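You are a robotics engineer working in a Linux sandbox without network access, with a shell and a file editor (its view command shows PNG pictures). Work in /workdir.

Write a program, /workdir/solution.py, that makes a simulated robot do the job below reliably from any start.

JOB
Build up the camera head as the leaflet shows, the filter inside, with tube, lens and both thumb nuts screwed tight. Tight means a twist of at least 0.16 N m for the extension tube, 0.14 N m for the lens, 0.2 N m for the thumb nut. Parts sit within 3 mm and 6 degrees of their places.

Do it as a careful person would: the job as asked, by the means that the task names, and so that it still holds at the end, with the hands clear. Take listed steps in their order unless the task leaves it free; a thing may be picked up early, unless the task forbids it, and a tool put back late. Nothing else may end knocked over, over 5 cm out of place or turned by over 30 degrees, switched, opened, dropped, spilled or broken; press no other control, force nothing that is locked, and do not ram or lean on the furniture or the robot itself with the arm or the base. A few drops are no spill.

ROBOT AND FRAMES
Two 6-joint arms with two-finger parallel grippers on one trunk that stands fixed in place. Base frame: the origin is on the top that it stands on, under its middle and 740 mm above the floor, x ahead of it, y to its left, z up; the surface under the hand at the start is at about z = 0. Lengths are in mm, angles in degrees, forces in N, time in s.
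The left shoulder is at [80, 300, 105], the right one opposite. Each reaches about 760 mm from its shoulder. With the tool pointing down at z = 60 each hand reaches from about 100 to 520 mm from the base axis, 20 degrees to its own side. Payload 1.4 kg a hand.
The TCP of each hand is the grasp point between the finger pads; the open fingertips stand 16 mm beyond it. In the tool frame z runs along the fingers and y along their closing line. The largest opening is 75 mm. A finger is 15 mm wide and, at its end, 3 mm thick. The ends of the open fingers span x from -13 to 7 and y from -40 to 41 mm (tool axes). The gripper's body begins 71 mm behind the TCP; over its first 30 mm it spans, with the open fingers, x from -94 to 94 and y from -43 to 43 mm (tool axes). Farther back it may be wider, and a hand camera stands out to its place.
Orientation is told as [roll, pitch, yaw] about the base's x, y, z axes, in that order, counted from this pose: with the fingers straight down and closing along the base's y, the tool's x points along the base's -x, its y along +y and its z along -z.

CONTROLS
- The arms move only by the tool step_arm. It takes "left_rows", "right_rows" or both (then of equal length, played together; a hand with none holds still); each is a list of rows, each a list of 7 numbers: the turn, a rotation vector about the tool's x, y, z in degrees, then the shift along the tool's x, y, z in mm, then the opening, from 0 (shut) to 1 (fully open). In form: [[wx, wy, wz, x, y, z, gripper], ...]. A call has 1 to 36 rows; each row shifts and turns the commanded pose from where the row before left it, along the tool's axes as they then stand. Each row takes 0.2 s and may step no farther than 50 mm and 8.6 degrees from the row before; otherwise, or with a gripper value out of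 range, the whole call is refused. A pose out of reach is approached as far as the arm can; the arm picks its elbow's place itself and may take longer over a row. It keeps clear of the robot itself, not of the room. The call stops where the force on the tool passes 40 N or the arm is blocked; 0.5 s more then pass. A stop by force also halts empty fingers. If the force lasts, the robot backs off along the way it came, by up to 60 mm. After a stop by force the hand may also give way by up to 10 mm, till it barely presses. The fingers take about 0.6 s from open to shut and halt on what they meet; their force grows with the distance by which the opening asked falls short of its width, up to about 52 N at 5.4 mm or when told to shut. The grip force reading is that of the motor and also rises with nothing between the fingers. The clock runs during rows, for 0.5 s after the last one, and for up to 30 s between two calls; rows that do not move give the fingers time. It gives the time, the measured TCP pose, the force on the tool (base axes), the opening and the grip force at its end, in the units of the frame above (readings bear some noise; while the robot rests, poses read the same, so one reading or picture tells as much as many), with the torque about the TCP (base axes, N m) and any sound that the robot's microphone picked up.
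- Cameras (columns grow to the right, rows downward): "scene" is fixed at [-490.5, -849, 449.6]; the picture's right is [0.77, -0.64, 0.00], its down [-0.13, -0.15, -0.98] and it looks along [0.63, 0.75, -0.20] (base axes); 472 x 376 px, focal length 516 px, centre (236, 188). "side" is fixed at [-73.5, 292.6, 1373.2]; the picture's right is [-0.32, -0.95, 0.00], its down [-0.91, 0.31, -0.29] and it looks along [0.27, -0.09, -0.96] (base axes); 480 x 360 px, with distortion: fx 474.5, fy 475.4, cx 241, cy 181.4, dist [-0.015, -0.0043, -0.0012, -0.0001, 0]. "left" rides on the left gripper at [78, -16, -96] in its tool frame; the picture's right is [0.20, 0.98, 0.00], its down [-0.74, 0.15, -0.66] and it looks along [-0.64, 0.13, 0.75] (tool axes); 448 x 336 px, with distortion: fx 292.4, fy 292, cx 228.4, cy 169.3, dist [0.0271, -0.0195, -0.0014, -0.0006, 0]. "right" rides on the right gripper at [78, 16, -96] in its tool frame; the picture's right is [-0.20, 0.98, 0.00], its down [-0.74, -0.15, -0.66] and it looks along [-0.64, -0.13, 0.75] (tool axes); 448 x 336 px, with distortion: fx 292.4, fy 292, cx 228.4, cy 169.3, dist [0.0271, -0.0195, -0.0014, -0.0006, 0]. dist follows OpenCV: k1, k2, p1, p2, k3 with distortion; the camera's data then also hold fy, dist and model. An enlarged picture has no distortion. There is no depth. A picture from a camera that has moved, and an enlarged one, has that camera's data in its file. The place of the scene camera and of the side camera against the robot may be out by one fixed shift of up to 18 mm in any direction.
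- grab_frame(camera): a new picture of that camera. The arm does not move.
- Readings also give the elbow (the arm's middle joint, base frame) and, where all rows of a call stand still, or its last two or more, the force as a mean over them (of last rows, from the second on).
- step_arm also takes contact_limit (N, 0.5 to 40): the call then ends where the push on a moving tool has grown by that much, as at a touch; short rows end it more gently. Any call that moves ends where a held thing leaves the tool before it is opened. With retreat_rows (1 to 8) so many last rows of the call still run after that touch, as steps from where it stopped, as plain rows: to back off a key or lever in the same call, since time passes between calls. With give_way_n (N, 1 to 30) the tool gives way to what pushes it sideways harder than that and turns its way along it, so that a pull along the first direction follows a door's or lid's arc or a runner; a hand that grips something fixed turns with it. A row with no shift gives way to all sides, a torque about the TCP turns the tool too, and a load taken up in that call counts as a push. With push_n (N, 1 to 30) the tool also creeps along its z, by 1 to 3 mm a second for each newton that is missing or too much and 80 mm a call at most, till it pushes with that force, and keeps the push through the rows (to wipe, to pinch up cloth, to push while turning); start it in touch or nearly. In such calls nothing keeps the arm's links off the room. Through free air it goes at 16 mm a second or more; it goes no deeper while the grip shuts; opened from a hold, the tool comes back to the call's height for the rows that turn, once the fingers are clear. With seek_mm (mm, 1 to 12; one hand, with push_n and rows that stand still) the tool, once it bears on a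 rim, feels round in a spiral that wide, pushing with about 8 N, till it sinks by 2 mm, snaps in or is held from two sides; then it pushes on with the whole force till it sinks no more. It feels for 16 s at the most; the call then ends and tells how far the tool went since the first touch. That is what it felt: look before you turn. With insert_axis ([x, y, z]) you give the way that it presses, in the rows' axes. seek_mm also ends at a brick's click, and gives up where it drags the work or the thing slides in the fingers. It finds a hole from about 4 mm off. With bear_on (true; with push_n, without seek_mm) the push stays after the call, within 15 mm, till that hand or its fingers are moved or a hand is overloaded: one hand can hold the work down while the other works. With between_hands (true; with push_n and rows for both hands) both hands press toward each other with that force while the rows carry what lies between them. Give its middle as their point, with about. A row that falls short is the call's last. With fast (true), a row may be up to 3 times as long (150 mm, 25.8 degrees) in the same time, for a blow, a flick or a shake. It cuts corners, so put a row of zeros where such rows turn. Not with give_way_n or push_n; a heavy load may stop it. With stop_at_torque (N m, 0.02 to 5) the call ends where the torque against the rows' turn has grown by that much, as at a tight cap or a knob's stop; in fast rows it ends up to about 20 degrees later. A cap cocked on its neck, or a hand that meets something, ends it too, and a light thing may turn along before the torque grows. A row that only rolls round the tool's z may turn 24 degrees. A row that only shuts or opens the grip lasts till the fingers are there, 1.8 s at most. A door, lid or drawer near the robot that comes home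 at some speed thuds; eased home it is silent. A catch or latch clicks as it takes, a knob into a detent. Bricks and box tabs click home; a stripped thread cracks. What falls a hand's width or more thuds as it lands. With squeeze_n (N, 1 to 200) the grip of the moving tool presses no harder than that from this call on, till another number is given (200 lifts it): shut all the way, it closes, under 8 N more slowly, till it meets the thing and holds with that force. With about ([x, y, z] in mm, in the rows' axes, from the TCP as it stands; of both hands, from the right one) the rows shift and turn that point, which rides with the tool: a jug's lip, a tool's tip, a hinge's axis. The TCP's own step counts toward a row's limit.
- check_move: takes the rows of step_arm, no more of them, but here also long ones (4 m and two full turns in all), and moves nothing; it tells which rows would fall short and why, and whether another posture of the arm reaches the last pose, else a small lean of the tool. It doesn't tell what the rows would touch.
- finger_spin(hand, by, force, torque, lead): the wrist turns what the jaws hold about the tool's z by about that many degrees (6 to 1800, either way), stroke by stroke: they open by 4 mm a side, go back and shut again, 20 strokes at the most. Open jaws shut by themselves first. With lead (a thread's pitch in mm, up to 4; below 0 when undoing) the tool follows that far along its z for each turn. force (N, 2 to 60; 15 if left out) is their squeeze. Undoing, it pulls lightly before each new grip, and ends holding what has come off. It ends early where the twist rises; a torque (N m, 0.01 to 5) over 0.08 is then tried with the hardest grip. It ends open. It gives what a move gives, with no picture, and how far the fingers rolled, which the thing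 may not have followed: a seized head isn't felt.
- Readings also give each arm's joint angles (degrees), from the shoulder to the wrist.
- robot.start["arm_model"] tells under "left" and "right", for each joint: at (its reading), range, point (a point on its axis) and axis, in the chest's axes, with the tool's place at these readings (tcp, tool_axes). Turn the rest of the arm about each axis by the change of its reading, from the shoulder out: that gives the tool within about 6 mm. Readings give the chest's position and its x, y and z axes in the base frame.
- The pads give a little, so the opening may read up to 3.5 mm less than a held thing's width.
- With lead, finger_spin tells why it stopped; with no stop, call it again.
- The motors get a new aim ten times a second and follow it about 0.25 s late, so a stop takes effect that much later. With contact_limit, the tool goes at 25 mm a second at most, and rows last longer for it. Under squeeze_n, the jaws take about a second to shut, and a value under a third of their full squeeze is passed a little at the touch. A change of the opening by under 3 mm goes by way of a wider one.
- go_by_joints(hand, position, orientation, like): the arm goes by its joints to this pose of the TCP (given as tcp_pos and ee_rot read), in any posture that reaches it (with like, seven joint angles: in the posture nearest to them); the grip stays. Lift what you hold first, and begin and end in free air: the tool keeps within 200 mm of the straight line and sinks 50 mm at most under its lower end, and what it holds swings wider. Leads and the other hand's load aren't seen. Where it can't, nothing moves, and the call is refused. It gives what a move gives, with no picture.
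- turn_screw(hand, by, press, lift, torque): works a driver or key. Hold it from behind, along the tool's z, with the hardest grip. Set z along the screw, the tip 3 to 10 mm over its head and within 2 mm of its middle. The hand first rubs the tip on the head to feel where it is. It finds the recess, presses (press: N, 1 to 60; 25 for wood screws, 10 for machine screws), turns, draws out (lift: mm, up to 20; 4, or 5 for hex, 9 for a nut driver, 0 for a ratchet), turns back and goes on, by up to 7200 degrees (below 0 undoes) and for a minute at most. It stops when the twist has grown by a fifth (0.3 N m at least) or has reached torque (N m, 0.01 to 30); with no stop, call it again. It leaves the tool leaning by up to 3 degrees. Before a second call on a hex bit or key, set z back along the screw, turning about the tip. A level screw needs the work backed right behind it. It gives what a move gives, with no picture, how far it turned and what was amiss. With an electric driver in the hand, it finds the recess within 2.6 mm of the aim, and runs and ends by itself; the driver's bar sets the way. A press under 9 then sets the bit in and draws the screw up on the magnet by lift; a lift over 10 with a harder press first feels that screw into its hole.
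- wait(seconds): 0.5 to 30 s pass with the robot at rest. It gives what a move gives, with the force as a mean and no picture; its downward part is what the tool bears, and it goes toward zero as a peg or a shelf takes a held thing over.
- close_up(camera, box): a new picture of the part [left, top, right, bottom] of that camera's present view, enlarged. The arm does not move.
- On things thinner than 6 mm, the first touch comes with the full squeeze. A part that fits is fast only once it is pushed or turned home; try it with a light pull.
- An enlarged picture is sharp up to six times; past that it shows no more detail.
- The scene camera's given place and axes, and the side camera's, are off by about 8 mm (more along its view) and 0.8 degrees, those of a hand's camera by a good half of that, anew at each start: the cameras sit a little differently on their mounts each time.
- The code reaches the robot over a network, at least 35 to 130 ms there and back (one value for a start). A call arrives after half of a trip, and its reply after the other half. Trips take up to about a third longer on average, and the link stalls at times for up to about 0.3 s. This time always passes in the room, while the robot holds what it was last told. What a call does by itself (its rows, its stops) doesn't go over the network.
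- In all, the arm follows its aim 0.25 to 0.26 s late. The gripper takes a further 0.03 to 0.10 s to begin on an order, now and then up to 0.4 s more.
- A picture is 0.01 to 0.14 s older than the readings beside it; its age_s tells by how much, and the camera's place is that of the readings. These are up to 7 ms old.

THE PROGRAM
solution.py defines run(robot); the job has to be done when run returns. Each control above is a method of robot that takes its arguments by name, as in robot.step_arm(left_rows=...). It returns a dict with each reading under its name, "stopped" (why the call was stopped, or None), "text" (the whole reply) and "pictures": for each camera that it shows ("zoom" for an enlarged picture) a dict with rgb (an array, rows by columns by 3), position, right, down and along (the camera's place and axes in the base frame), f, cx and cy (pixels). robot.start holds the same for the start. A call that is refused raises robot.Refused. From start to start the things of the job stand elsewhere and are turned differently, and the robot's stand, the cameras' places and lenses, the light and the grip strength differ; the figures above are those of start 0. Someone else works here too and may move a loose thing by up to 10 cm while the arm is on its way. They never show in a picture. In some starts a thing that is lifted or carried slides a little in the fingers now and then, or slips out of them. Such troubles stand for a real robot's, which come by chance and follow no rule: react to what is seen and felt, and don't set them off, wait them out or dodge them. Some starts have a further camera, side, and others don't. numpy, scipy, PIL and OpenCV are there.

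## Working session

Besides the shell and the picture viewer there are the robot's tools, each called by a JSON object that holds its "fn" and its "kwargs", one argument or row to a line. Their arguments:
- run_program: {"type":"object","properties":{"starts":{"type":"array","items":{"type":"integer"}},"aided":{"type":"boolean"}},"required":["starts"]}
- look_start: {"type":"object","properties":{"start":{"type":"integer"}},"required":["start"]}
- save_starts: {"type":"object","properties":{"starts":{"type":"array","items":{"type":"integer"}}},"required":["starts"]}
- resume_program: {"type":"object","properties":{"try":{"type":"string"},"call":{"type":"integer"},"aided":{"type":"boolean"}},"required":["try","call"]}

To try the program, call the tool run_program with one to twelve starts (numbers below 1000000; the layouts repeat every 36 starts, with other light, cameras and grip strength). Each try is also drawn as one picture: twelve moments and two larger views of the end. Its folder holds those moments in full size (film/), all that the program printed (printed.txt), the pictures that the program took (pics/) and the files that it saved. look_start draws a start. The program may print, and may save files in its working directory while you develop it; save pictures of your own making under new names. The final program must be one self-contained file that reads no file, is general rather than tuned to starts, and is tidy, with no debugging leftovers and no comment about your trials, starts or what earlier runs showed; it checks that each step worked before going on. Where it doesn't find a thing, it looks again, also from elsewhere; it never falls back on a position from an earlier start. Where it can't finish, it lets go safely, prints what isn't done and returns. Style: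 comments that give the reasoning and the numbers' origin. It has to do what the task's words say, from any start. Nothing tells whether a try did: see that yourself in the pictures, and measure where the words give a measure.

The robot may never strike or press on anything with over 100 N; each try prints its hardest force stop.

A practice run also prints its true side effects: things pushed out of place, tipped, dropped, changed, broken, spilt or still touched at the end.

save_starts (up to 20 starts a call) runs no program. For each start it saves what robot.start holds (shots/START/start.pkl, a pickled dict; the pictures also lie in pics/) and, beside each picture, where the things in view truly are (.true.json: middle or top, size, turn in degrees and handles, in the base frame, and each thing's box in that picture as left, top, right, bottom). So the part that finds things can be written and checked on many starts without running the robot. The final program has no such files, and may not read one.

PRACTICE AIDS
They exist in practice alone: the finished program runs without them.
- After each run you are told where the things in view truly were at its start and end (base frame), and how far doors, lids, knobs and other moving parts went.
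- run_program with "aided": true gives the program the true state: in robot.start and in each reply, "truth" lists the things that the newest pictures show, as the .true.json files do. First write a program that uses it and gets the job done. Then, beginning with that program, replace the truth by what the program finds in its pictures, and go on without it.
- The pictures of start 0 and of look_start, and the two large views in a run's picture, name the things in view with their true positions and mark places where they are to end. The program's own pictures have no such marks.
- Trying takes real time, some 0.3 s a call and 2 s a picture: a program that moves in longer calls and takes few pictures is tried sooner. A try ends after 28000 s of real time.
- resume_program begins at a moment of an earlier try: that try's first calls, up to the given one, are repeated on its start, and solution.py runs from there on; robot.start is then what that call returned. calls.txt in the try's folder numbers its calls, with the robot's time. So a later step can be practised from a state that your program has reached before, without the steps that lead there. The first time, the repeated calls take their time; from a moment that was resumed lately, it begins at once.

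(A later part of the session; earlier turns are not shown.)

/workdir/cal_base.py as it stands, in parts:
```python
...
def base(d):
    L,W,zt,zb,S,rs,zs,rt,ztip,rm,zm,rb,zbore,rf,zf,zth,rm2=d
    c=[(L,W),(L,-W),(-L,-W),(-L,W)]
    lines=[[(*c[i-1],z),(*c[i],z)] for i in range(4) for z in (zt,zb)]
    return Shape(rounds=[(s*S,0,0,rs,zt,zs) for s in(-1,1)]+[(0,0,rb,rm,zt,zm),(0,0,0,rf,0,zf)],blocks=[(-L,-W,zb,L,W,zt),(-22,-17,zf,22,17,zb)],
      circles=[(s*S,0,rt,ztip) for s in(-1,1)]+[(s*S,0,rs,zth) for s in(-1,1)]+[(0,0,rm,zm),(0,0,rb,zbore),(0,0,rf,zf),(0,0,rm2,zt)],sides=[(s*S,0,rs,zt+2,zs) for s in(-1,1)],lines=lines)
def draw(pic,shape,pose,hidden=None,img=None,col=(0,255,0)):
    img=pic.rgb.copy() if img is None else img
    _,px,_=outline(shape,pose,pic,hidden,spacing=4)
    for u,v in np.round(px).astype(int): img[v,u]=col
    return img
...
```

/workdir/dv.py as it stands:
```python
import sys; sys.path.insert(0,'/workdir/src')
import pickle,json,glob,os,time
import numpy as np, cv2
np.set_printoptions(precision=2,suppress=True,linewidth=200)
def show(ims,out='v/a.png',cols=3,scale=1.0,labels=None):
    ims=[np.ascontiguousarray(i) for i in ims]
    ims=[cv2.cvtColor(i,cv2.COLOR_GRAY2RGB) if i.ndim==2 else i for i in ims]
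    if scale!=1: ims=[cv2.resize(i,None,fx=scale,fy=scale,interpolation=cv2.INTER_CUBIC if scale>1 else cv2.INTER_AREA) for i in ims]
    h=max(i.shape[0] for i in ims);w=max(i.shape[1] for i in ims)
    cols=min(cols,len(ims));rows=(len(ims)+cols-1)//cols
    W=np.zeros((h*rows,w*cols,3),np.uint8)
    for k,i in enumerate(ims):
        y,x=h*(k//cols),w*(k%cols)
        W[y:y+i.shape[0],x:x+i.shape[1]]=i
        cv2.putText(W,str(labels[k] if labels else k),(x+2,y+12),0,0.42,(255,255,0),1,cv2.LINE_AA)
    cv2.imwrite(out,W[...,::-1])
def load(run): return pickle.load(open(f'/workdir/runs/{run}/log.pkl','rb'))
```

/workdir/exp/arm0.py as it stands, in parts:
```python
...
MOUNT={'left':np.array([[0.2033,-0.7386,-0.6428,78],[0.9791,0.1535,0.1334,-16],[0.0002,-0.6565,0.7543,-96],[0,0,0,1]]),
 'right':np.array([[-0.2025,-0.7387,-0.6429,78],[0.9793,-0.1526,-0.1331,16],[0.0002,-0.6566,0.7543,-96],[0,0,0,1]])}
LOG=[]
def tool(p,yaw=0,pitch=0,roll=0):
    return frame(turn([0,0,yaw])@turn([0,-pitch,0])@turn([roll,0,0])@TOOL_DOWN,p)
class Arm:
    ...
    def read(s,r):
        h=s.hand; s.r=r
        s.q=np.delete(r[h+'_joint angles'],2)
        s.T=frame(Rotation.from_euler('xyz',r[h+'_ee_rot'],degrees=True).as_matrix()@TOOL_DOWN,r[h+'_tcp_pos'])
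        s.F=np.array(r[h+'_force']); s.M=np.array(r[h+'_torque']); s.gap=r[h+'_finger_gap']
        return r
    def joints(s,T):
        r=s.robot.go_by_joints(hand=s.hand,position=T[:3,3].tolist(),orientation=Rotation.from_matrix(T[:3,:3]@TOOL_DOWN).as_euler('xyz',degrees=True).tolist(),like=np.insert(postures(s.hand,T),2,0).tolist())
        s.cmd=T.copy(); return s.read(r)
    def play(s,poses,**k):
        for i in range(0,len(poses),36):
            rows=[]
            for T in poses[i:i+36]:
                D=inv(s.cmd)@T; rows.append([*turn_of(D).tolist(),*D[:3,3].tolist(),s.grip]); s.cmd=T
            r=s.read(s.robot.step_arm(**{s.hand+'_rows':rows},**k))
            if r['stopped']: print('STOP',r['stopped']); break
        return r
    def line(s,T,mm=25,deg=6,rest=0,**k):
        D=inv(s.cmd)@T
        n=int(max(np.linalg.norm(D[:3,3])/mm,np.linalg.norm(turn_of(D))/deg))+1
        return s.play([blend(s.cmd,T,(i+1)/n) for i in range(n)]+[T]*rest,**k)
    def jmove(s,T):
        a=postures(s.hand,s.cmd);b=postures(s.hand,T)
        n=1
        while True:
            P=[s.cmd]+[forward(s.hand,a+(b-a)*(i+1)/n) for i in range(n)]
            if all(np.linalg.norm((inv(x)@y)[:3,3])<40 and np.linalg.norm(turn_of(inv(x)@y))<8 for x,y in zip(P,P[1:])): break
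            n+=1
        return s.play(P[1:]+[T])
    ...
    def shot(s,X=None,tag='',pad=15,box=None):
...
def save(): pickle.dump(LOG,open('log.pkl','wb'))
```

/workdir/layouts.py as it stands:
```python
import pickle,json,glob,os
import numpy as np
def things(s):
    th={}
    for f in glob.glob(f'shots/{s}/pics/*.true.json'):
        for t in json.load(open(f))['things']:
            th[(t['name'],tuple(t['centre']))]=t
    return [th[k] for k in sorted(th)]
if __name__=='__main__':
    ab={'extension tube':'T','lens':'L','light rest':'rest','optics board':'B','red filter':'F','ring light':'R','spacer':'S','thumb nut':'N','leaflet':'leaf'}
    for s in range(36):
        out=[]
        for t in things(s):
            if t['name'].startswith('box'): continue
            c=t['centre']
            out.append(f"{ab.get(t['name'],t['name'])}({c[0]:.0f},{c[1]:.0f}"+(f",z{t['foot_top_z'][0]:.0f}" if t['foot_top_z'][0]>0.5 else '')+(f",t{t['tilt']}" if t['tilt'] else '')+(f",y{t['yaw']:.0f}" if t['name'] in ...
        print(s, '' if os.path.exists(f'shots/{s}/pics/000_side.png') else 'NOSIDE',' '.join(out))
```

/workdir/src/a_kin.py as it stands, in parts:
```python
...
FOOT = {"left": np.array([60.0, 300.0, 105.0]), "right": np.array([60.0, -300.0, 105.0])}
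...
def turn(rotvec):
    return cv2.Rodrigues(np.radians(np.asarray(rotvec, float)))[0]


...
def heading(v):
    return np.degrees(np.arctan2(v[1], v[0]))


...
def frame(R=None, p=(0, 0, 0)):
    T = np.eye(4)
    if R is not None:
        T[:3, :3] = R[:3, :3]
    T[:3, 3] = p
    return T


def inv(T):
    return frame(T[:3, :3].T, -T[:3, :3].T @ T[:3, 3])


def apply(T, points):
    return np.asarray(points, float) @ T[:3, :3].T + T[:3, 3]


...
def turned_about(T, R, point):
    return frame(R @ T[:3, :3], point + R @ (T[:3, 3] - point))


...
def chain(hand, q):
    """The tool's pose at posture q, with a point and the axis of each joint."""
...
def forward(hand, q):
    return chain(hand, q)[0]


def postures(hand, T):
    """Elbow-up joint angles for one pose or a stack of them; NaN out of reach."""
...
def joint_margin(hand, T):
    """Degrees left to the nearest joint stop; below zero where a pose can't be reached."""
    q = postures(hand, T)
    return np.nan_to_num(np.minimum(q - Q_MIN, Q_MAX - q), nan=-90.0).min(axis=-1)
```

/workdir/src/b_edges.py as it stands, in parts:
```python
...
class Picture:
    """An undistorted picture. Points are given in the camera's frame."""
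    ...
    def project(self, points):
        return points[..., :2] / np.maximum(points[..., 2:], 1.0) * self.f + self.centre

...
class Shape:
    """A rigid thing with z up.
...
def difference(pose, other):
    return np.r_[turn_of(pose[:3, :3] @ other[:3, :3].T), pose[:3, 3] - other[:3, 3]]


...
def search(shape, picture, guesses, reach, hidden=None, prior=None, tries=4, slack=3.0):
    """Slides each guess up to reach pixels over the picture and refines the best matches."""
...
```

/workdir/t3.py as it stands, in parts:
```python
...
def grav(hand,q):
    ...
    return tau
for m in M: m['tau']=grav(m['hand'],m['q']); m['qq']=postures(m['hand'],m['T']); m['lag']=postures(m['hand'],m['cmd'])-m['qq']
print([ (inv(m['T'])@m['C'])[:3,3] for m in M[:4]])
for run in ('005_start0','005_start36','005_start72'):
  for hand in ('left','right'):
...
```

```bash
cd /workdir; cat > t4.py <<'E'
exec(open('t3.py').read().split("for m in M: m['tau']")[0])
for m in M:
    m['T2']=m['C']@inv(MOUNT[m['hand']]); m['qq']=postures(m['hand'],m['T2']); m['tau']=grav(m['hand'],m['qq']);m['lag']=postures(m['hand'],m['cmd'])-m['qq']
for h in ('left','right'):
    X=np.array([inv(m['T'])@m['C'] for m in M if m['hand']==h]); print(np.array2string(np.median(X,0)[:3],precision=4))
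print('moved between',np.std([m['qq']-postures(m['hand'],m['T']) for m in M],0),'lag',np.mean([abs(m['lag']) for m in M],0))
runs=('005_start0','005_start36','005_start72')
for hand in ('left','right'):
    D=[m for m in M if m['hand']==hand]
    for a,b in zip([D[0]]+D,D): b['dir']=np.clip((b['qq']-a['qq'])/1,-1,1)
    def res(x,mode,raw=False):
        out=[]
        B=frame(turn([0,0,90+x[3]]),np.array([372,98,0])+x[:3])
        if 't' in mode: B=frame(turn([*x[47:49],0])@B[:3,:3],B[:3,3])
        for m in D:
            q=m['qq']+x[5:11]
            if 'f' in mode: q=q+x[29:35]*m['tau']
            if 'g' in mode: q=q+x[35:41]*(m['qq']-[40,0,90,60,90,0])/100
            if 'd' in mode: q=q+x[41:47]*m['dir']
            if 'l' in mode: q=q+x[49:55]*m['lag']
            k=11+6*runs.index(m['run'])
            C=forward(hand,q)@MOUNT[hand]@frame(turn(x[k:k+3]),x[k+3:k+6])
            P=frame(m['pose'],m['pose'][:3,3]*(1+x[4]/100))
            O=frame(None,[0,0,70])
            out.append(difference(inv(C)@B@O,P@O))
        if raw: return np.array(out)
        return np.r_[(np.array(out)/[.1,.1,.1,.4,.4,.5]).ravel(),x[11:29]/np.tile([.5]*3+[4]*3,3),x[5:11]/3,x[:5]/30,x[29:]/3]
    for mode in ('','t','f','g','d','l','dl','fd','tfgd'):
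        s=least_squares(res,np.zeros(55),args=(mode,),method='lm',max_nfev=300);x=s.x
        print(hand,mode,'rms',res(x,mode,True).std(0))
        if mode in('d','dl','fd','tfgd'): print('   B',x[:5],'off',x[5:11],'cam',x[11:17],'\n   flex',x[29:35],'gain',x[35:41],'dir',x[41:47],'tilt',x[47:49],'lag',x[49:])
E
time python3 t4.py
```

```text
[[  0.203   -0.7387  -0.6427  77.7221]
 [  0.9792   0.1531   0.1334 -16.4123]
 [ -0.      -0.6564   0.7544 -96.2638]]
[[ -0.2031  -0.7386  -0.6428  78.282 ]
 [  0.9792  -0.1534  -0.1333  16.1959]
 [ -0.0001  -0.6565   0.7543 -95.8887]]
moved between [0.21 0.19 0.31 0.16 0.1  0.21] lag [0.33 0.53 0.63 0.66 0.64 0.49]
left  rms [0.21 0.17 0.12 0.79 0.99 0.65]
left t rms [0.14 0.15 0.11 0.71 0.83 0.68]
left f rms [0.2  0.15 0.11 0.74 0.96 0.66]
left g rms [0.2  0.14 0.11 0.73 0.95 0.64]
left d rms [0.2  0.16 0.07 0.72 0.89 0.55]
   B [-4.94 -0.58  5.54 -0.78  1.55] off [-0.21  0.17 -0.16  0.91 -1.56 -2.92] cam [ 0.58  0.4   0.11  2.95  0.84 11.66] 
   flex [0. 0. 0. 0. 0. 0.] gain [0. 0. 0. 0. 0. 0.] dir [-0.11 -0.06 -0.03 -0.07 -0.02 -0.11] tilt [0. 0.] lag [0. 0. 0. 0. 0. 0.]
left l rms [0.21 0.16 0.11 0.75 0.98 0.59]
left dl rms [0.2  0.16 0.07 0.72 0.8  0.53]
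   B [-4.95 -0.45  5.52 -0.75  1.62] off [-0.21  0.14 -0.16  0.92 -1.54 -2.88] cam [ 0.58  0.4   0.1   2.9   0.9  11.4 ] 
   flex [0. 0. 0. 0. 0. 0.] gain [0. 0. 0. 0. 0. 0.] dir [-0.16 -0.03 -0.06 -0.11 -0.02 -0.16] tilt [0. 0.] lag [ 0.18 -0.05  0.06  0.08  0.01  0.07]
left fd rms [0.19 0.14 0.09 0.69 0.85 0.55]
   B [-4.3  -0.91  4.2  -0.75  1.55] off [-0.21  0.16 -1.25  0.79 -1.54 -2.93] cam [ 0.63  0.39  0.1   3.    0.06 12.7 ] 
   flex [ 0.    0.01  0.21  0.16  0.25 -0.69] gain [0. 0. 0. 0. 0. 0.] dir [-0.1  -0.06 -0.06 -0.04  0.01 -0.08] tilt [0. 0.] lag [0. 0. 0. 0. 0. 0.]
left tfgd rms [0.13 0.1  0.07 0.59 0.7  0.59]
   B [-5.83 -1.14  1.14 -0.37  1.77] off [-0.27  0.49 -0.91  0.7  -1.72 -2.58] cam [ 0.72  0.33  0.04  3.11 -0.27 12.53] 
   flex [ 0.   -0.03  0.19  0.27  1.09 -1.78] gain [ 0.15  0.86  0.06 -0.02  0.5  -0.09] dir [-0.15 -0.02  0.   -0.01 -0.03 -0.  ] tilt [-0.22  0.55] lag [0. 0. 0. 0. 0. 0.]
right  rms [0.2  0.15 0.17 0.63 1.08 0.68]
right t rms [0.14 0.14 0.15 0.54 1.   0.73]
right f rms [0.16 0.15 0.13 0.65 1.   0.67]
right g rms [0.16 0.12 0.13 0.61 0.97 0.68]
right d rms [0.18 0.11 0.11 0.62 0.7  0.61]
   B [11.79 11.16 -0.05  1.13  1.47] off [ 0.2   0.71 -0.58 -3.83 -1.76  1.79] cam [-0.08 -0.29 -0.15  2.36 -3.29 -5.96] 
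   flex [0. 0. 0. 0. 0. 0.] gain [0. 0. 0. 0. 0. 0.] dir [-0.16  0.    0.05 -0.02 -0.08 -0.14] tilt [0. 0.] lag [0. 0. 0. 0. 0. 0.]
right l rms [0.2  0.13 0.14 0.63 0.93 0.61]
right dl rms [0.17 0.11 0.12 0.61 0.68 0.56]
   B [11.86 11.21 -0.3   1.14  1.54] off [ 0.21  0.69 -0.56 -3.84 -1.75  1.75] cam [-0.08 -0.29 -0.15  2.36 -3.34 -6.02] 
   flex [0. 0. 0. 0. 0. 0.] gain [0. 0. 0. 0. 0. 0.] dir [-0.13 -0.01  0.03 -0.04  0.02 -0.13] tilt [0. 0.] lag [-0.14  0.03  0.03  0.03 -0.16  0.04]
right fd rms [0.14 0.1  0.08 0.58 0.62 0.57]
   B [12.04 11.48 -2.12  1.09  1.48] off [ 0.2   0.23 -0.72 -4.03 -1.75  1.83] cam [ 0.1  -0.33 -0.19  2.51 -4.32 -4.01] 
   flex [ 0.    0.03  0.08  0.18  0.81 -1.26] gain [0. 0. 0. 0. 0. 0.] dir [-0.13  0.    0.05 -0.01 -0.01 -0.14] tilt [0. 0.] lag [0. 0. 0. 0. 0. 0.]
right tfgd rms [0.11 0.09 0.09 0.46 0.53 0.62]
   B [12.88 13.67 -2.05  0.87  2.14] off [ 0.14  1.17 -2.28 -3.85 -1.9   2.15] cam [ 0.12 -0.29 -0.15  2.29 -4.28 -5.54] 
   flex [ 0.   -0.07  0.25  0.19  0.71 -1.05] gain [-0.13  1.71  0.65  0.61 -0.07  0.04] dir [-0.13 -0.02  0.01 -0.03 -0.01 -0.15] tilt [0.27 0.26] lag [0. 0. 0. 0. 0. 0.]
real	1m32.436s
user	1m31.593s
sys	0m0.080s
```

```bash
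cd /workdir; cat > t5.py <<'E'
from cal_base import *
from scipy.optimize import differential_evolution
mask=np.ones((336,448),np.uint8)
cv2.fillPoly(mask,[np.array([[135,100],[0,230],[0,336],[110,336],[150,110]]),np.array([[305,135],[280,336],[448,336],[448,290],[330,135]])],0)
r,a=np.meshgrid(np.arange(130,680,15),np.radians(np.arange(-70,71,2)))
X=np.stack([60+r*np.cos(a),300+r*np.sin(a),0*r+10],-1)
def cov(q,full=False):
    T=forward('left',[0,*q]);C=T@MOUNT['left']
    c=apply(inv(C),X);u=c[...,:2]/np.maximum(c[...,2:],1)*292+[228,169]
    ok=(c[...,2]>10)&(u[...,0]>8)&(u[...,0]<440)&(u[...,1]>8)&(u[...,1]<300)
    ui=np.clip(u.astype(int),0,[447,335]); ok&=mask[ui[...,1],ui[...,0]]>0
    d=C[:3,3]-X; n=np.linalg.norm(d,axis=-1); ok&=(d[...,2]/n>0.55)
    w=ok.sum(0)*2
    pts=apply(T,[[0,40,16],[0,-40,16],[-94,43,-71],[-94,-43,-71],[90,-16,-96]])
    pen=max(0,210-pts[:,2].min())+max(0,np.hypot(*(pts[:,:2]-[60,300]).T).max()-370)
    if full: print(q,C[:3,3],T[:3,3],w,[ (np.degrees(a[ok[:,k],k]).min().round(),np.degrees(a[ok[:,k],k]).max().round()) for k in range(0,37,6) if ok[:,k].any()])
    return -np.minimum(w,40).mean()-w.min()*0.5+pen-0.02*w.mean()
for lo,hi in ((-115,-30),(30,115),(-40,40)):
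    s=differential_evolution(cov,[(-40,40),(30,140),(-20,85),(20,160),(lo,hi)],seed=0,maxiter=40,popsize=12,polish=False)
    print(s.fun);cov(s.x,True)
E
time python3 t5.py
```

```text
-59.86378378378378
[ -35.18   92.6    82.54  104.55 -107.94] [190.98 434.78 432.16] [256.8  382.3  340.13] [38 38 38 38 40 38 38 40 38 48 68 82 90 90 86 84 82 80 80 78 76 74 74 72 70 70 68 68 68 66 66 64 60 54 50 44 40] [(np.float64(-16.0), np.float64(20.0)), (np.float64(6.0), np.float64(42.0)), (np.float64(-56.0), np.float64(32.0)), (np.float64(-54.0), np.float64(24.0)), (np.float64(-50.0), np.float64(18.0)), (np.float64(-50.0), np.float64(14.0)), (np.float64(-26.0), np.float64(12.0))]
-62.29189189189189
[-35.5   85.74  84.74  81.46  95.92] [185.73 171.18 454.02] [243.93 232.02 362.  ] [54 48 48 46 44 42 42 42 42 46 60 76 80 80 82 84 84 84 82 82 80 78 78 74 74 72 72 72 70 70 70 66 64 60 52 48 42] [(np.float64(-20.0), np.float64(32.0)), (np.float64(-36.0), np.float64(4.0)), (np.float64(-32.0), np.float64(46.0)), (np.float64(-18.0), np.float64(62.0)), (np.float64(-12.0), np.float64(60.0)), (np.float64(-8.0), np.float64(60.0)), (np.float64(-4.0), np.float64(36.0))]
-44.55514106441367
[-17.5  108.08  83.5   42.66  39.78] [168.82 187.07 350.79] [229.68 158.62 245.71] [20 56 50 46 40 34 30 28 28 38 54 62 64 66 64 64 62 60 58 58 58 56 56 54 52 52 52 46 38 32 30 26 26 22 20 18 20] [(np.float64(-36.0), np.float64(-18.0)), (np.float64(-70.0), np.float64(-42.0)), (np.float64(-68.0), np.float64(-6.0)), (np.float64(-62.0), np.float64(-6.0)), (np.float64(-58.0), np.float64(-8.0)), (np.float64(-56.0), np.float64(-8.0)), (np.float64(-54.0), np.float64(-36.0))]
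real	0m2.252s
user	0m2.323s
sys	0m0.059s
```

```bash
cd /workdir; cat > t6.py <<'E'
from cal_base import *
from layouts import things
d=np.array([66.57, 21.36, 46.0, 41.98, 55.0, 2.89, 123.0, 1.8, 125.19, 17.53, 56.42, 12.63, 55.49, 41.18, 0.55, 112.89, 17.5])*56/55
for i in (2,3,6,8,10,12,14,15): d[i]+=3.2
print(d)
sh=base(d);out={};ims=[]
for s in range(36):
    p=pickle.load(open(f'shots/{s}/start.pkl','rb'))['pictures']['side'];pic=Picture(p)
    C=frame(np.array([p['right'],p['down'],p['along']]).T,p['position'])
    G=[inv(C)@frame(turn([0,0,a]),[350,y,0]) for a in range(0,180,5) for y in (-100,50,200,350)]
    f=search(sh,pic,G,55,tries=10,slack=1.5,prior=None)
    B=C@f.pose; c=apply(B,[0,0,50]); c=C[:3,3]+(c-C[:3,3])*(50-C[2,3])/(c[2]-C[2,3])
    yaw=heading(B[:3,0])%180;out[s]=(c[0],c[1],yaw)
    st=[c[:2]+k*56*np.array([np.cos(np.radians(yaw)),np.sin(np.radians(yaw))]) for k in (1,0,-1)]
    print(s,round(f.score,2),c[:2].round(),round(yaw),'L',[round(np.hypot(*(x-FOOT['left'][:2]))) for x in st],'R',[round(np.hypot(*(x-FOOT['right'][:2]))) for x in st])
    u=pic.project(apply(inv(C),c)).astype(int); ims.append(np.pad(pic.rgb,((50,50),(50,50),(0,0)))[u[1]+10:u[1]+90,u[0]+10:u[0]+90])
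show(ims,cols=12,scale=1.6)
pickle.dump(out,open('bases.pkl','wb'))
E
time python3 t6.py
```

```text
[ 67.78  21.75  50.04  45.94  56.     2.94 128.44   1.83 130.67  17.85  60.65  12.86  59.7   41.93   3.76 118.14  17.82]
0 0.69 [374. 113.] 90 L [340, 365, 397] R [564, 518, 475]
1 0.65 [ 365. -159.] 90 L [505, 551, 599] R [363, 336, 316]
2 0.77 [380. -54.] 91 L [437, 478, 521] R [439, 404, 373]
3 0.67 [370.  63.] 90 L [359, 390, 427] R [521, 478, 437]
4 0.73 [320. -96.] 90 L [428, 474, 522] R [367, 330, 299]
5 0.67 [380.  51.] 91 L [373, 405, 443] R [517, 475, 436]
6 0.75 [322.   2.] 90 L [356, 397, 440] R [444, 400, 359]
7 0.72 [372. -41.] 90 L [423, 462, 505] R [443, 406, 373]
8 0.71 [374. 153.] 90 L [327, 347, 374] R [598, 551, 506]
9 0.73 [366. -52.] 90 L [425, 466, 509] R [431, 394, 361]
10 0.75 [370. -54.] 90 L [430, 471, 515] R [433, 396, 364]
11 0.46 [416. -32.] 178 L [446, 487, 530] R [403, 445, 490]
12 0.71 [375.  46.] 90 L [373, 405, 442] R [511, 468, 428]
13 0.66 [305.  -3.] 90 L [348, 390, 435] R [430, 385, 344]
14 0.68 [368. -50.] 90 L [426, 466, 509] R [435, 397, 364]
15 0.75 [320.  89.] 89 L [303, 335, 372] R [516, 468, 422]
16 0.67 [319.  94.] 90 L [300, 331, 368] R [520, 472, 426]
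17 0.72 [381. 201.] 90 L [323, 336, 356] R [643, 595, 549]
18 0.77 [385. -34.] 90 L [428, 467, 509] R [457, 420, 387]
19 0.67 [295.  39.] 89 L [312, 351, 394] R [460, 413, 368]
20 0.7 [276. 147.] 91 L [235, 264, 301] R [547, 497, 448]
21 0.77 [ 376. -151.] 91 L [505, 551, 598] R [376, 349, 330]
22 0.7 [377. -49.] 91 L [431, 471, 515] R [441, 404, 372]
23 0.75 [383. 106.] 90 L [351, 377, 408] R [563, 518, 476]
24 0.53 [374. 251.] 90 L [314, 318, 331] R [684, 635, 587]
25 0.75 [ 371. -149.] 90 L [502, 546, 593] R [373, 345, 325]
26 0.78 [ 333. -116.] 91 L [451, 497, 545] R [363, 329, 302]
27 0.69 [368. -53.] 90 L [428, 469, 512] R [432, 395, 363]
28 0.58 [362. 242.] 91 L [302, 308, 323] R [670, 621, 573]
29 0.74 [376. -53.] 90 L [434, 474, 517] R [438, 401, 369]
30 0.65 [372. 129.] 45 L [375, 356, 344] R [585, 530, 475]
31 0.69 [315.  97.] 89 L [295, 326, 363] R [520, 472, 425]
32 0.72 [318.  19.] 90 L [342, 382, 424] R [456, 411, 369]
33 0.67 [ 376. -151.] 89 L [506, 551, 597] R [377, 349, 329]
34 0.7 [374. -50.] 90 L [430, 470, 513] R [438, 401, 369]
35 0.73 [378. 251.] 90 L [318, 321, 335] R [685, 636, 588]
real	0m12.493s
user	0m12.466s
sys	0m0.205s
```

View /workdir/v/a.png

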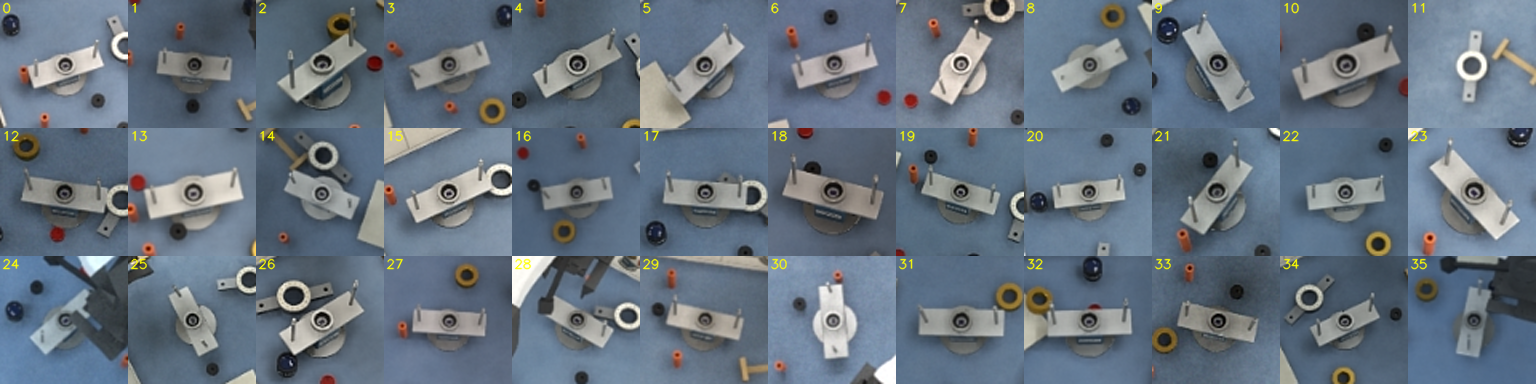

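```bash
cd /workdir; cat > exp/e3.py <<'E'
def run(robot):
    A=Arm(robot,'left');O=Arm(robot,'right')
    O.joints(forward('right',[70,-20,110,30,90,0]))
    q0=postures('left',tool([330,300,150],0,15))
    A.joints(forward('left',q0))
    S=[]
    def rec(tag,c): S.append((tag,A.r['clock'],c.copy(),A.q.copy(),A.T.copy(),A.F,A.M))
    for k in range(4): A.line(A.cmd); rec('rest',q0)
    c=q0.copy()
    for d in [0.1]*16+[-0.1]*26+[0.25]*10:
        c=c+d; A.play([forward('left',c)]); rec('ramp',c)
    for k in range(4): A.line(A.cmd); rec('rest',c)
    for d in (5,-5,2,-2):
        c=c+d; A.line(forward('left',c),mm=15,deg=3); rec('step',c)
        for k in range(3): A.line(A.cmd); rec('rest',c)
    LOG.append(S)
    # gripper portraits
    for yaw,pitch,g in ((0,15,1),(0,15,0),(-90,15,1),(-90,15,0.3),(-45,15,1),(60,15,1)):
        A.grip=g
        T=tool([250,170,190],yaw,pitch); print(joint_margin('left',T))
        A.jmove(T); A.line(T,rest=4)
        O.shot(apply(A.T,[[-100,0,-200],[110,0,-150],[0,50,20],[0,-50,20],[0,60,-100],[0,-60,-100]]),'grip',pad=20); LOG[-1]['other']=A.T; LOG[-1]['ogap']=A.gap
        O.shot(apply(A.T,[[-50,0,-50],[0,40*g+5,20],[0,-40*g-5,20]]),'grip',pad=15); LOG[-1]['other']=A.T; LOG[-1]['ogap']=A.gap
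    save()
E
cat src/a_kin.py exp/arm0.py exp/e3.py > solution.py; python3 -c "
import pickle
for s in (11,17,24,28,30,35,8,20):
    d=pickle.load(open(f'shots/{s}/start.pkl','rb')); print(s,d['left_tcp_pos'],d['left_ee_rot'],d['right_tcp_pos'],d['right_ee_rot'])
from cal_base import *
C=forward('right',[70,-20,110,30,90,0])@MOUNT['right'];print(C,apply(inv(C),[250,170,190]))
"
```

```text
11 [396.5, 294.7, 115.0] [-0.8, 0.8, 0.2] [397.6, -294.7, 120.4] [0.6, 1.5, -0.1]
17 [190.6, 630.6, 114.0] [0.8, -0.3, 0.3] [397.9, -294.9, 121.5] [0.7, 1.4, -0.2]
24 [396.4, 294.7, 122.6] [-0.6, 0.9, 0.1] [396.5, -294.8, 127.5] [0.7, 1.7, -0.2]
28 [396.1, 295.0, 124.9] [-0.6, 1.0, 0.2] [398.2, -295.2, 126.5] [0.6, 1.8, -0.1]
30 [396.5, 294.4, 109.1] [-0.6, 0.8, 0.0] [398.6, -294.8, 120.9] [0.6, 0.9, -0.2]
35 [399.3, 294.6, 115.6] [-0.6, 0.1, 0.3] [397.7, -294.5, 120.7] [0.6, 1.5, 0.0]
8 [399.8, 294.5, 115.2] [-0.6, 0.2, 0.1] [398.6, -294.9, 120.6] [0.6, 1.2, -0.4]
20 [396.5, 294.0, 115.5] [-0.8, 0.8, 0.1] [397.8, -294.7, 120.7] [0.6, 1.4, -0.3]
[[ -0.89   0.08   0.46 126.6 ]
 [  0.43  -0.24   0.87 -70.25]
 [  0.18   0.97   0.18 235.27]
 [  0.     0.     0.     1.  ]] [-13.85 -92.07 257.55]
```

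```bash
cd /workdir; sed -i 's/\[70,-20,110,30,90,0\]/[70,-25,115,45,90,0]/' exp/e3.py; cat src/a_kin.py exp/arm0.py exp/e3.py > solution.py
```

```text
(no output)
```

{"fn": "run_program", "kwargs": {
  "starts": [1],
  "aided": true
}}

```text
start 1: the program ran to its end; ended at 94 s after 102 calls; force stops 0; side effects: none; picture: runs/007_start1/film.png
truly, at the start (base frame, mm): red filter middle [508.0, -21.0, 5.0], turned 168.0 degrees; ring light middle [260.0, -314.0, 8.0], turned -34.0 degrees; spacer middle [377.0, -25.0, 28.0], turned 166.0 degrees; spacer middle [442.0, -117.0, 28.0], turned -48.0 degrees; extension tube middle [249.0, 158.0, 13.0], turned -174.0 degrees; lens middle [513.0, -249.0, 19.0], turned -73.0 degrees; thumb nut middle [303.0, -156.0, 8.0], turned -73.0 degrees; thumb nut middle [498.0, -432.0, 8.0], turned 169.0 degrees; light rest middle [331.0, -289.0, 6.0], turned -57.0 degrees; optics board middle [330.0, 112.0, 11.0], turned -78.0 degrees; leaflet middle [671.0, -200.0, 133.0], turned -87.0 degrees; box of nitrile gloves middle [690.0, 380.0, 33.0], turned -86.0 degrees
truly, at the end (base frame, mm): red filter middle [508.0, -21.0, 5.0], turned 168.0 degrees; ring light middle [260.0, -314.0, 8.0], turned -34.0 degrees; spacer middle [377.0, -25.0, 28.0], turned 166.0 degrees; spacer middle [442.0, -117.0, 28.0], turned -48.0 degrees; extension tube middle [249.0, 158.0, 13.0], turned -174.0 degrees; lens middle [513.0, -249.0, 19.0], turned -73.0 degrees; thumb nut middle [303.0, -156.0, 8.0], turned -73.0 degrees; thumb nut middle [498.0, -432.0, 8.0], turned 169.0 degrees; optics board middle [330.0, 112.0, 11.0], turned -78.0 degrees; light rest middle [331.0, -289.0, 6.0], turned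 -57.0 degrees
8.156889968305634
8.156889968305634
4.274243171615666
4.274243171615666
10.479168028204839
-5.279883596968304
```

```bash
cd /workdir; cat >> dv.py <<'E'
def plot(series,out='v/p.png',w=520,h=260,cols=3):
    ims=[];cs=[(255,80,80),(80,255,80),(100,140,255),(255,255,80),(255,80,255),(80,255,255)]
    for name,ys in series:
        ys=np.atleast_2d(np.array(ys,float));im=np.zeros((h,w,3),np.uint8);lo,hi=np.nanmin(ys),np.nanmax(ys)+1e-9
        for t in np.linspace(lo,hi,5):
            y=int(h-10-(t-lo)/(hi-lo)*(h-30));cv2.line(im,(45,y),(w,y),(50,50,50));cv2.putText(im,f'{t:.2f}',(0,y+4),0,0.38,(200,200,200),1,cv2.LINE_AA)
        for y,c in zip(ys,cs):
            P=np.c_[48+np.arange(len(y))/max(len(y)-1,1)*(w-55),h-10-(y-lo)/(hi-lo)*(h-30)].astype(np.int32)
            cv2.polylines(im,[P],False,c,1,cv2.LINE_AA)
            for p in P: cv2.circle(im,tuple(p),1,c,-1)
        ims.append(im)
    show(ims,out,cols,labels=[n for n,_ in series])
E
python3 -c "
from dv import *
L=load('007_start1');S=L[0]
c=np.array([s[2] for s in S]);q=np.array([s[3] for s in S])
plot([(f'j{j}',[c[:60,j]-c[0,j],q[:60,j]-c[0,j]]) for j in range(6)]+[(f'j{j} c-q',[c[56:,j]-q[56:,j]]) for j in range(6)])
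show([l['pic']['rgb'][::-1,::-1] for l in L[1:]],cols=4)
"
```

```text
(no output)
```

View /workdir/v/p.png

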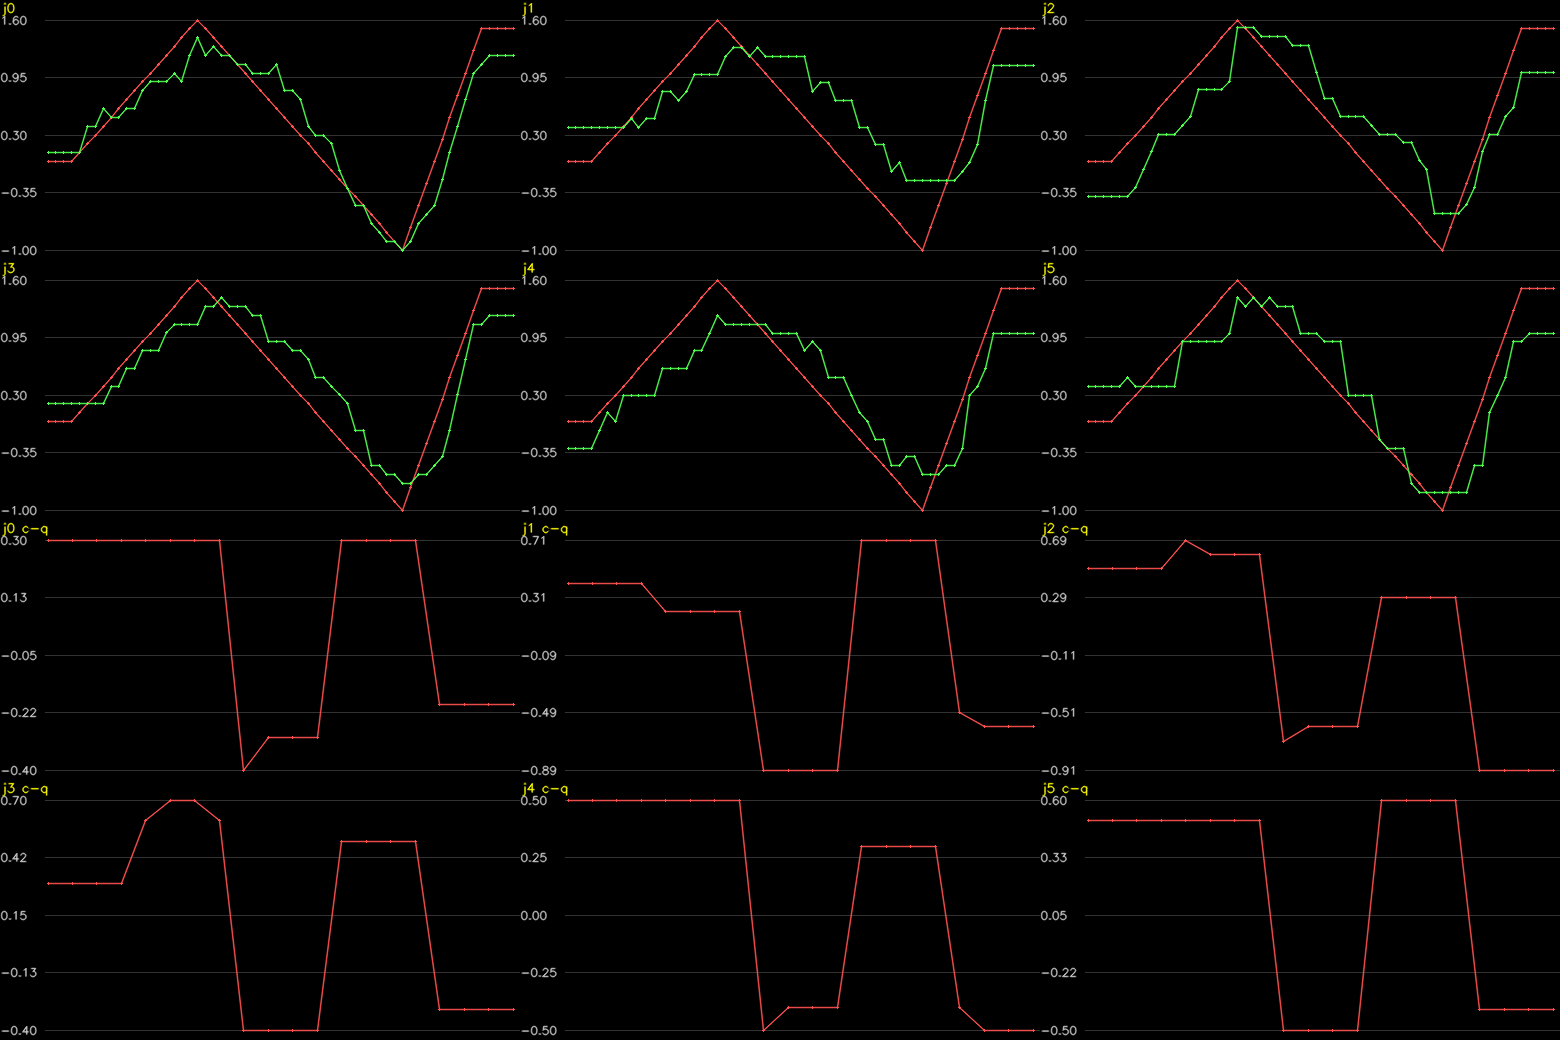

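View /workdir/v/a.png

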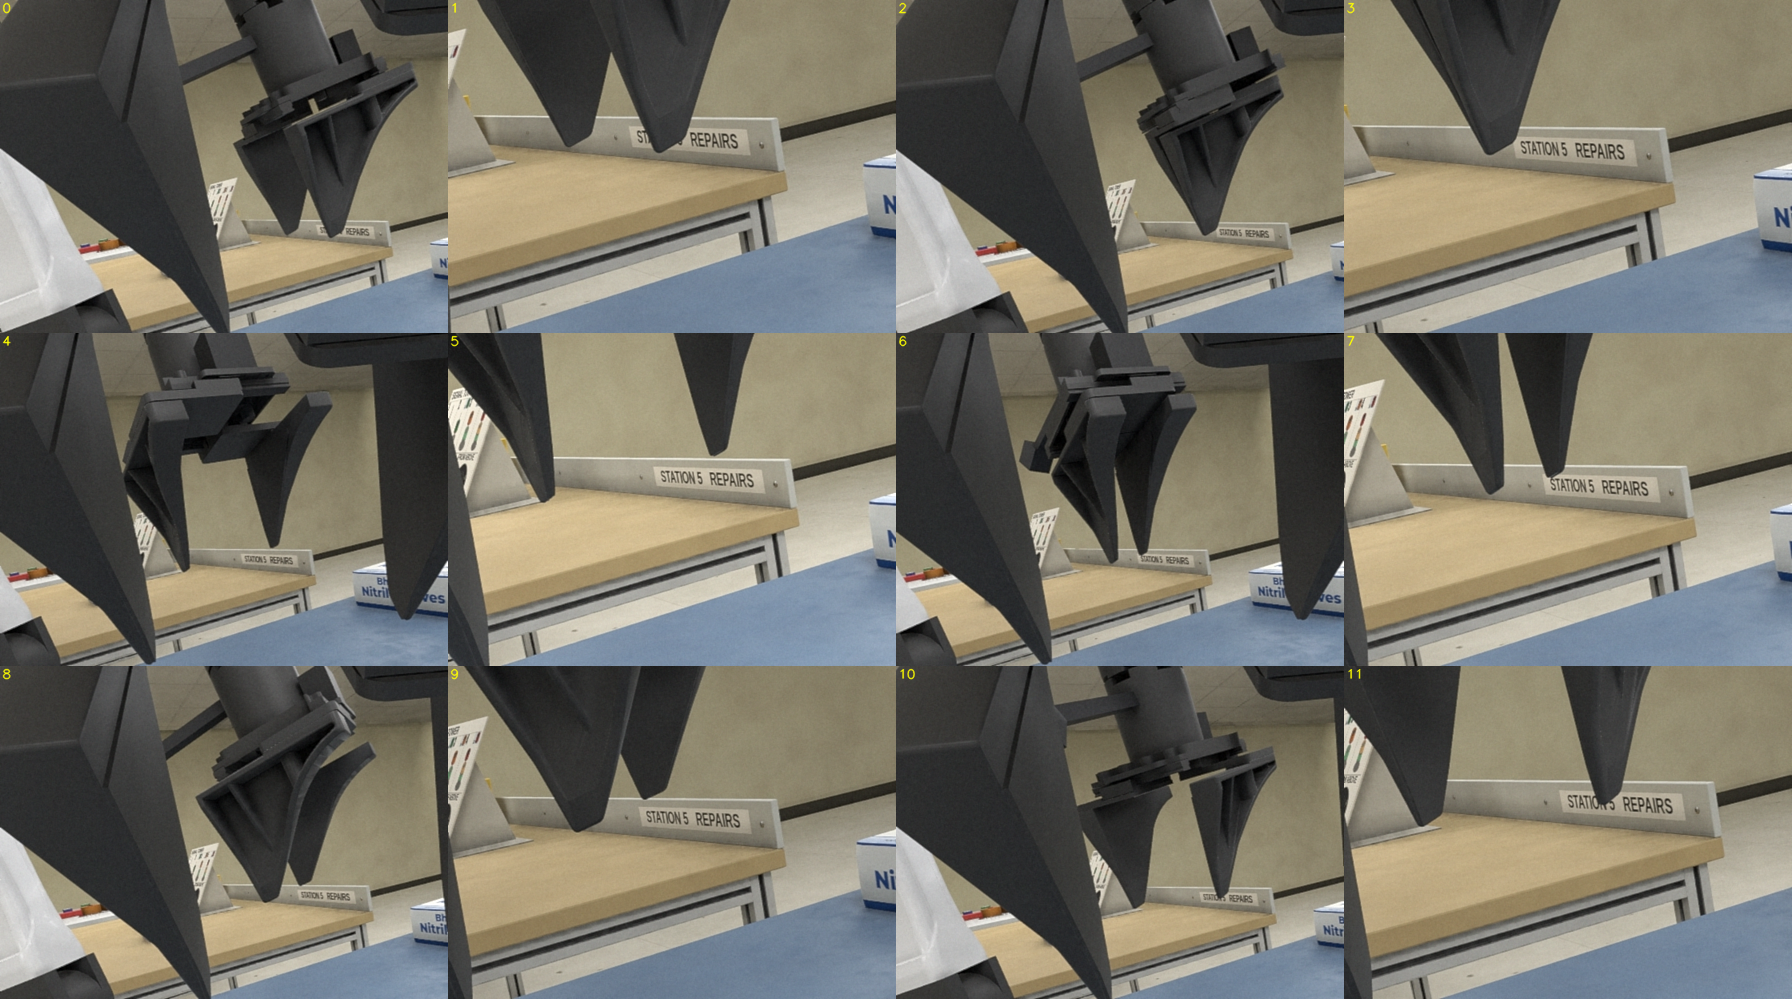

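```bash
cd /workdir; cat > cal_fing.py <<'E'
from cal_base import *
from caldim import *
def finger(d,gap):
    zt,xf0,xb0,t0, xf1,xb1,t1, xf2,xb2,t2,i2, xf3,xb3,t3,i3,z3,z1,i0=d
    lev=[(zt,xf0,xb0,t0,i0),(z1,xf1,xb1,t1,i0),(-30,xf2,xb2,t2,i2),(z3,xf3,xb3,t3,i3)]
    lines=[]
    for s in (-1,1):
        P=[[(xf,s*(gap/2+i),z),(xf,s*(gap/2+t),z),(xb,s*(gap/2+i),z)] for z,xf,xb,t,i in lev]
        for k,(a,b) in enumerate(zip(P,P[1:])):
            lines+=[(a[0],b[0]),(a[1],b[1])]+([(a[2],b[2])] if k<2 else [])
        lines+=[(P[0][0],P[0][1]),(P[0][0],P[0][2])]
    return Shape(lines=lines)
d0=[16,4,-5,3, 6,-13,6, 8,-33,14,1, 10,-80,24,3,-60,0,0]
if __name__=='__main__':
    L=load('005_start36');ims=[]
    E=frame(turn([0.1,-0.31,-0.03]),[-1.98,-5.38,-2.15])
    for i in (0,3,7):
        l=L[i];pic=Picture(l['pic']);ims.append(draw(pic,finger(d0,l['gap']),inv(MOUNT['left']@E),img=(255*(pic.rgb/255)**0.6).astype(np.uint8)));print(l['gap'])
    L=load('007_start1')[1:]
    for i in (0,3,7):
        l=L[i];pic=Picture(l['pic']);sh=finger(d0,l['ogap']);g=inv(l['T']@MOUNT['right'])@l['other']
        f=search(sh,pic,[turned_about(g,turn([0,0,a]),g[:3,3]) for a in (-6,-3,0,3,6)],90,prior=(g,np.diag([.3]*3+[.01,.01,.3])));ims.append(draw(pic,sh,f.pose,img=(255*(pic.rgb/255)**0.6).astype(np.uint8)));print(difference(f.pose,g))
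    show(ims,scale=1.4)
E
python3 cal_fing.py; python3 -c "
from cal_base import *
M=pickle.load(open('cal1.pkl','rb'))
S=load('007_start1')[0]
X=[];Y=[]
for h,c,q,F,Mq in [(m['hand'],postures(m['hand'],m['cmd']),m['q'],m['F'],m['M']) for m in M]+[('left',s[2],s[3],s[5],s[6]) for s in S]:
    T,P,A=chain(h,q); tau=np.cross(A,T[:3,3]-P)@F/1000+A@Mq
    X.append(c-q);Y.append(tau)
X=np.array(X);Y=np.array(Y)
for j in range(6):
    p=np.polyfit(X[:,j],Y[:,j],1);print(j,p[0]*57.3,p[1],np.std(Y[:,j]-np.polyval(p,X[:,j])),np.std(Y[:,j]))
"
```

```text
75.0
45.0
0.0
[-0.44 -0.3   0.67 13.45 37.7  -0.21]
[ 0.37  1.42  2.34 12.07 33.32 -0.06]
[ 0.3  -0.38 -1.15 11.83 33.27 -0.28]
0 -26.692074879122114 0.007743308033940645 0.41391193208250193 0.44385850582798186
1 5.11788616517289 0.04213908922544733 0.4387028605830125 0.4415462886391471
2 -65.81196354121538 -0.03585437985031366 0.7764407812191945 1.0673461781189235
3 30.342717408007058 0.002144759042601045 0.5769762173522427 0.6666747900598664
4 3.871596310376399 0.009224689218310595 0.14560892406151987 0.15112477426417617
5 -4.817331154291825 0.005675240939775266 0.14085199651401512 0.1447027889455291
```

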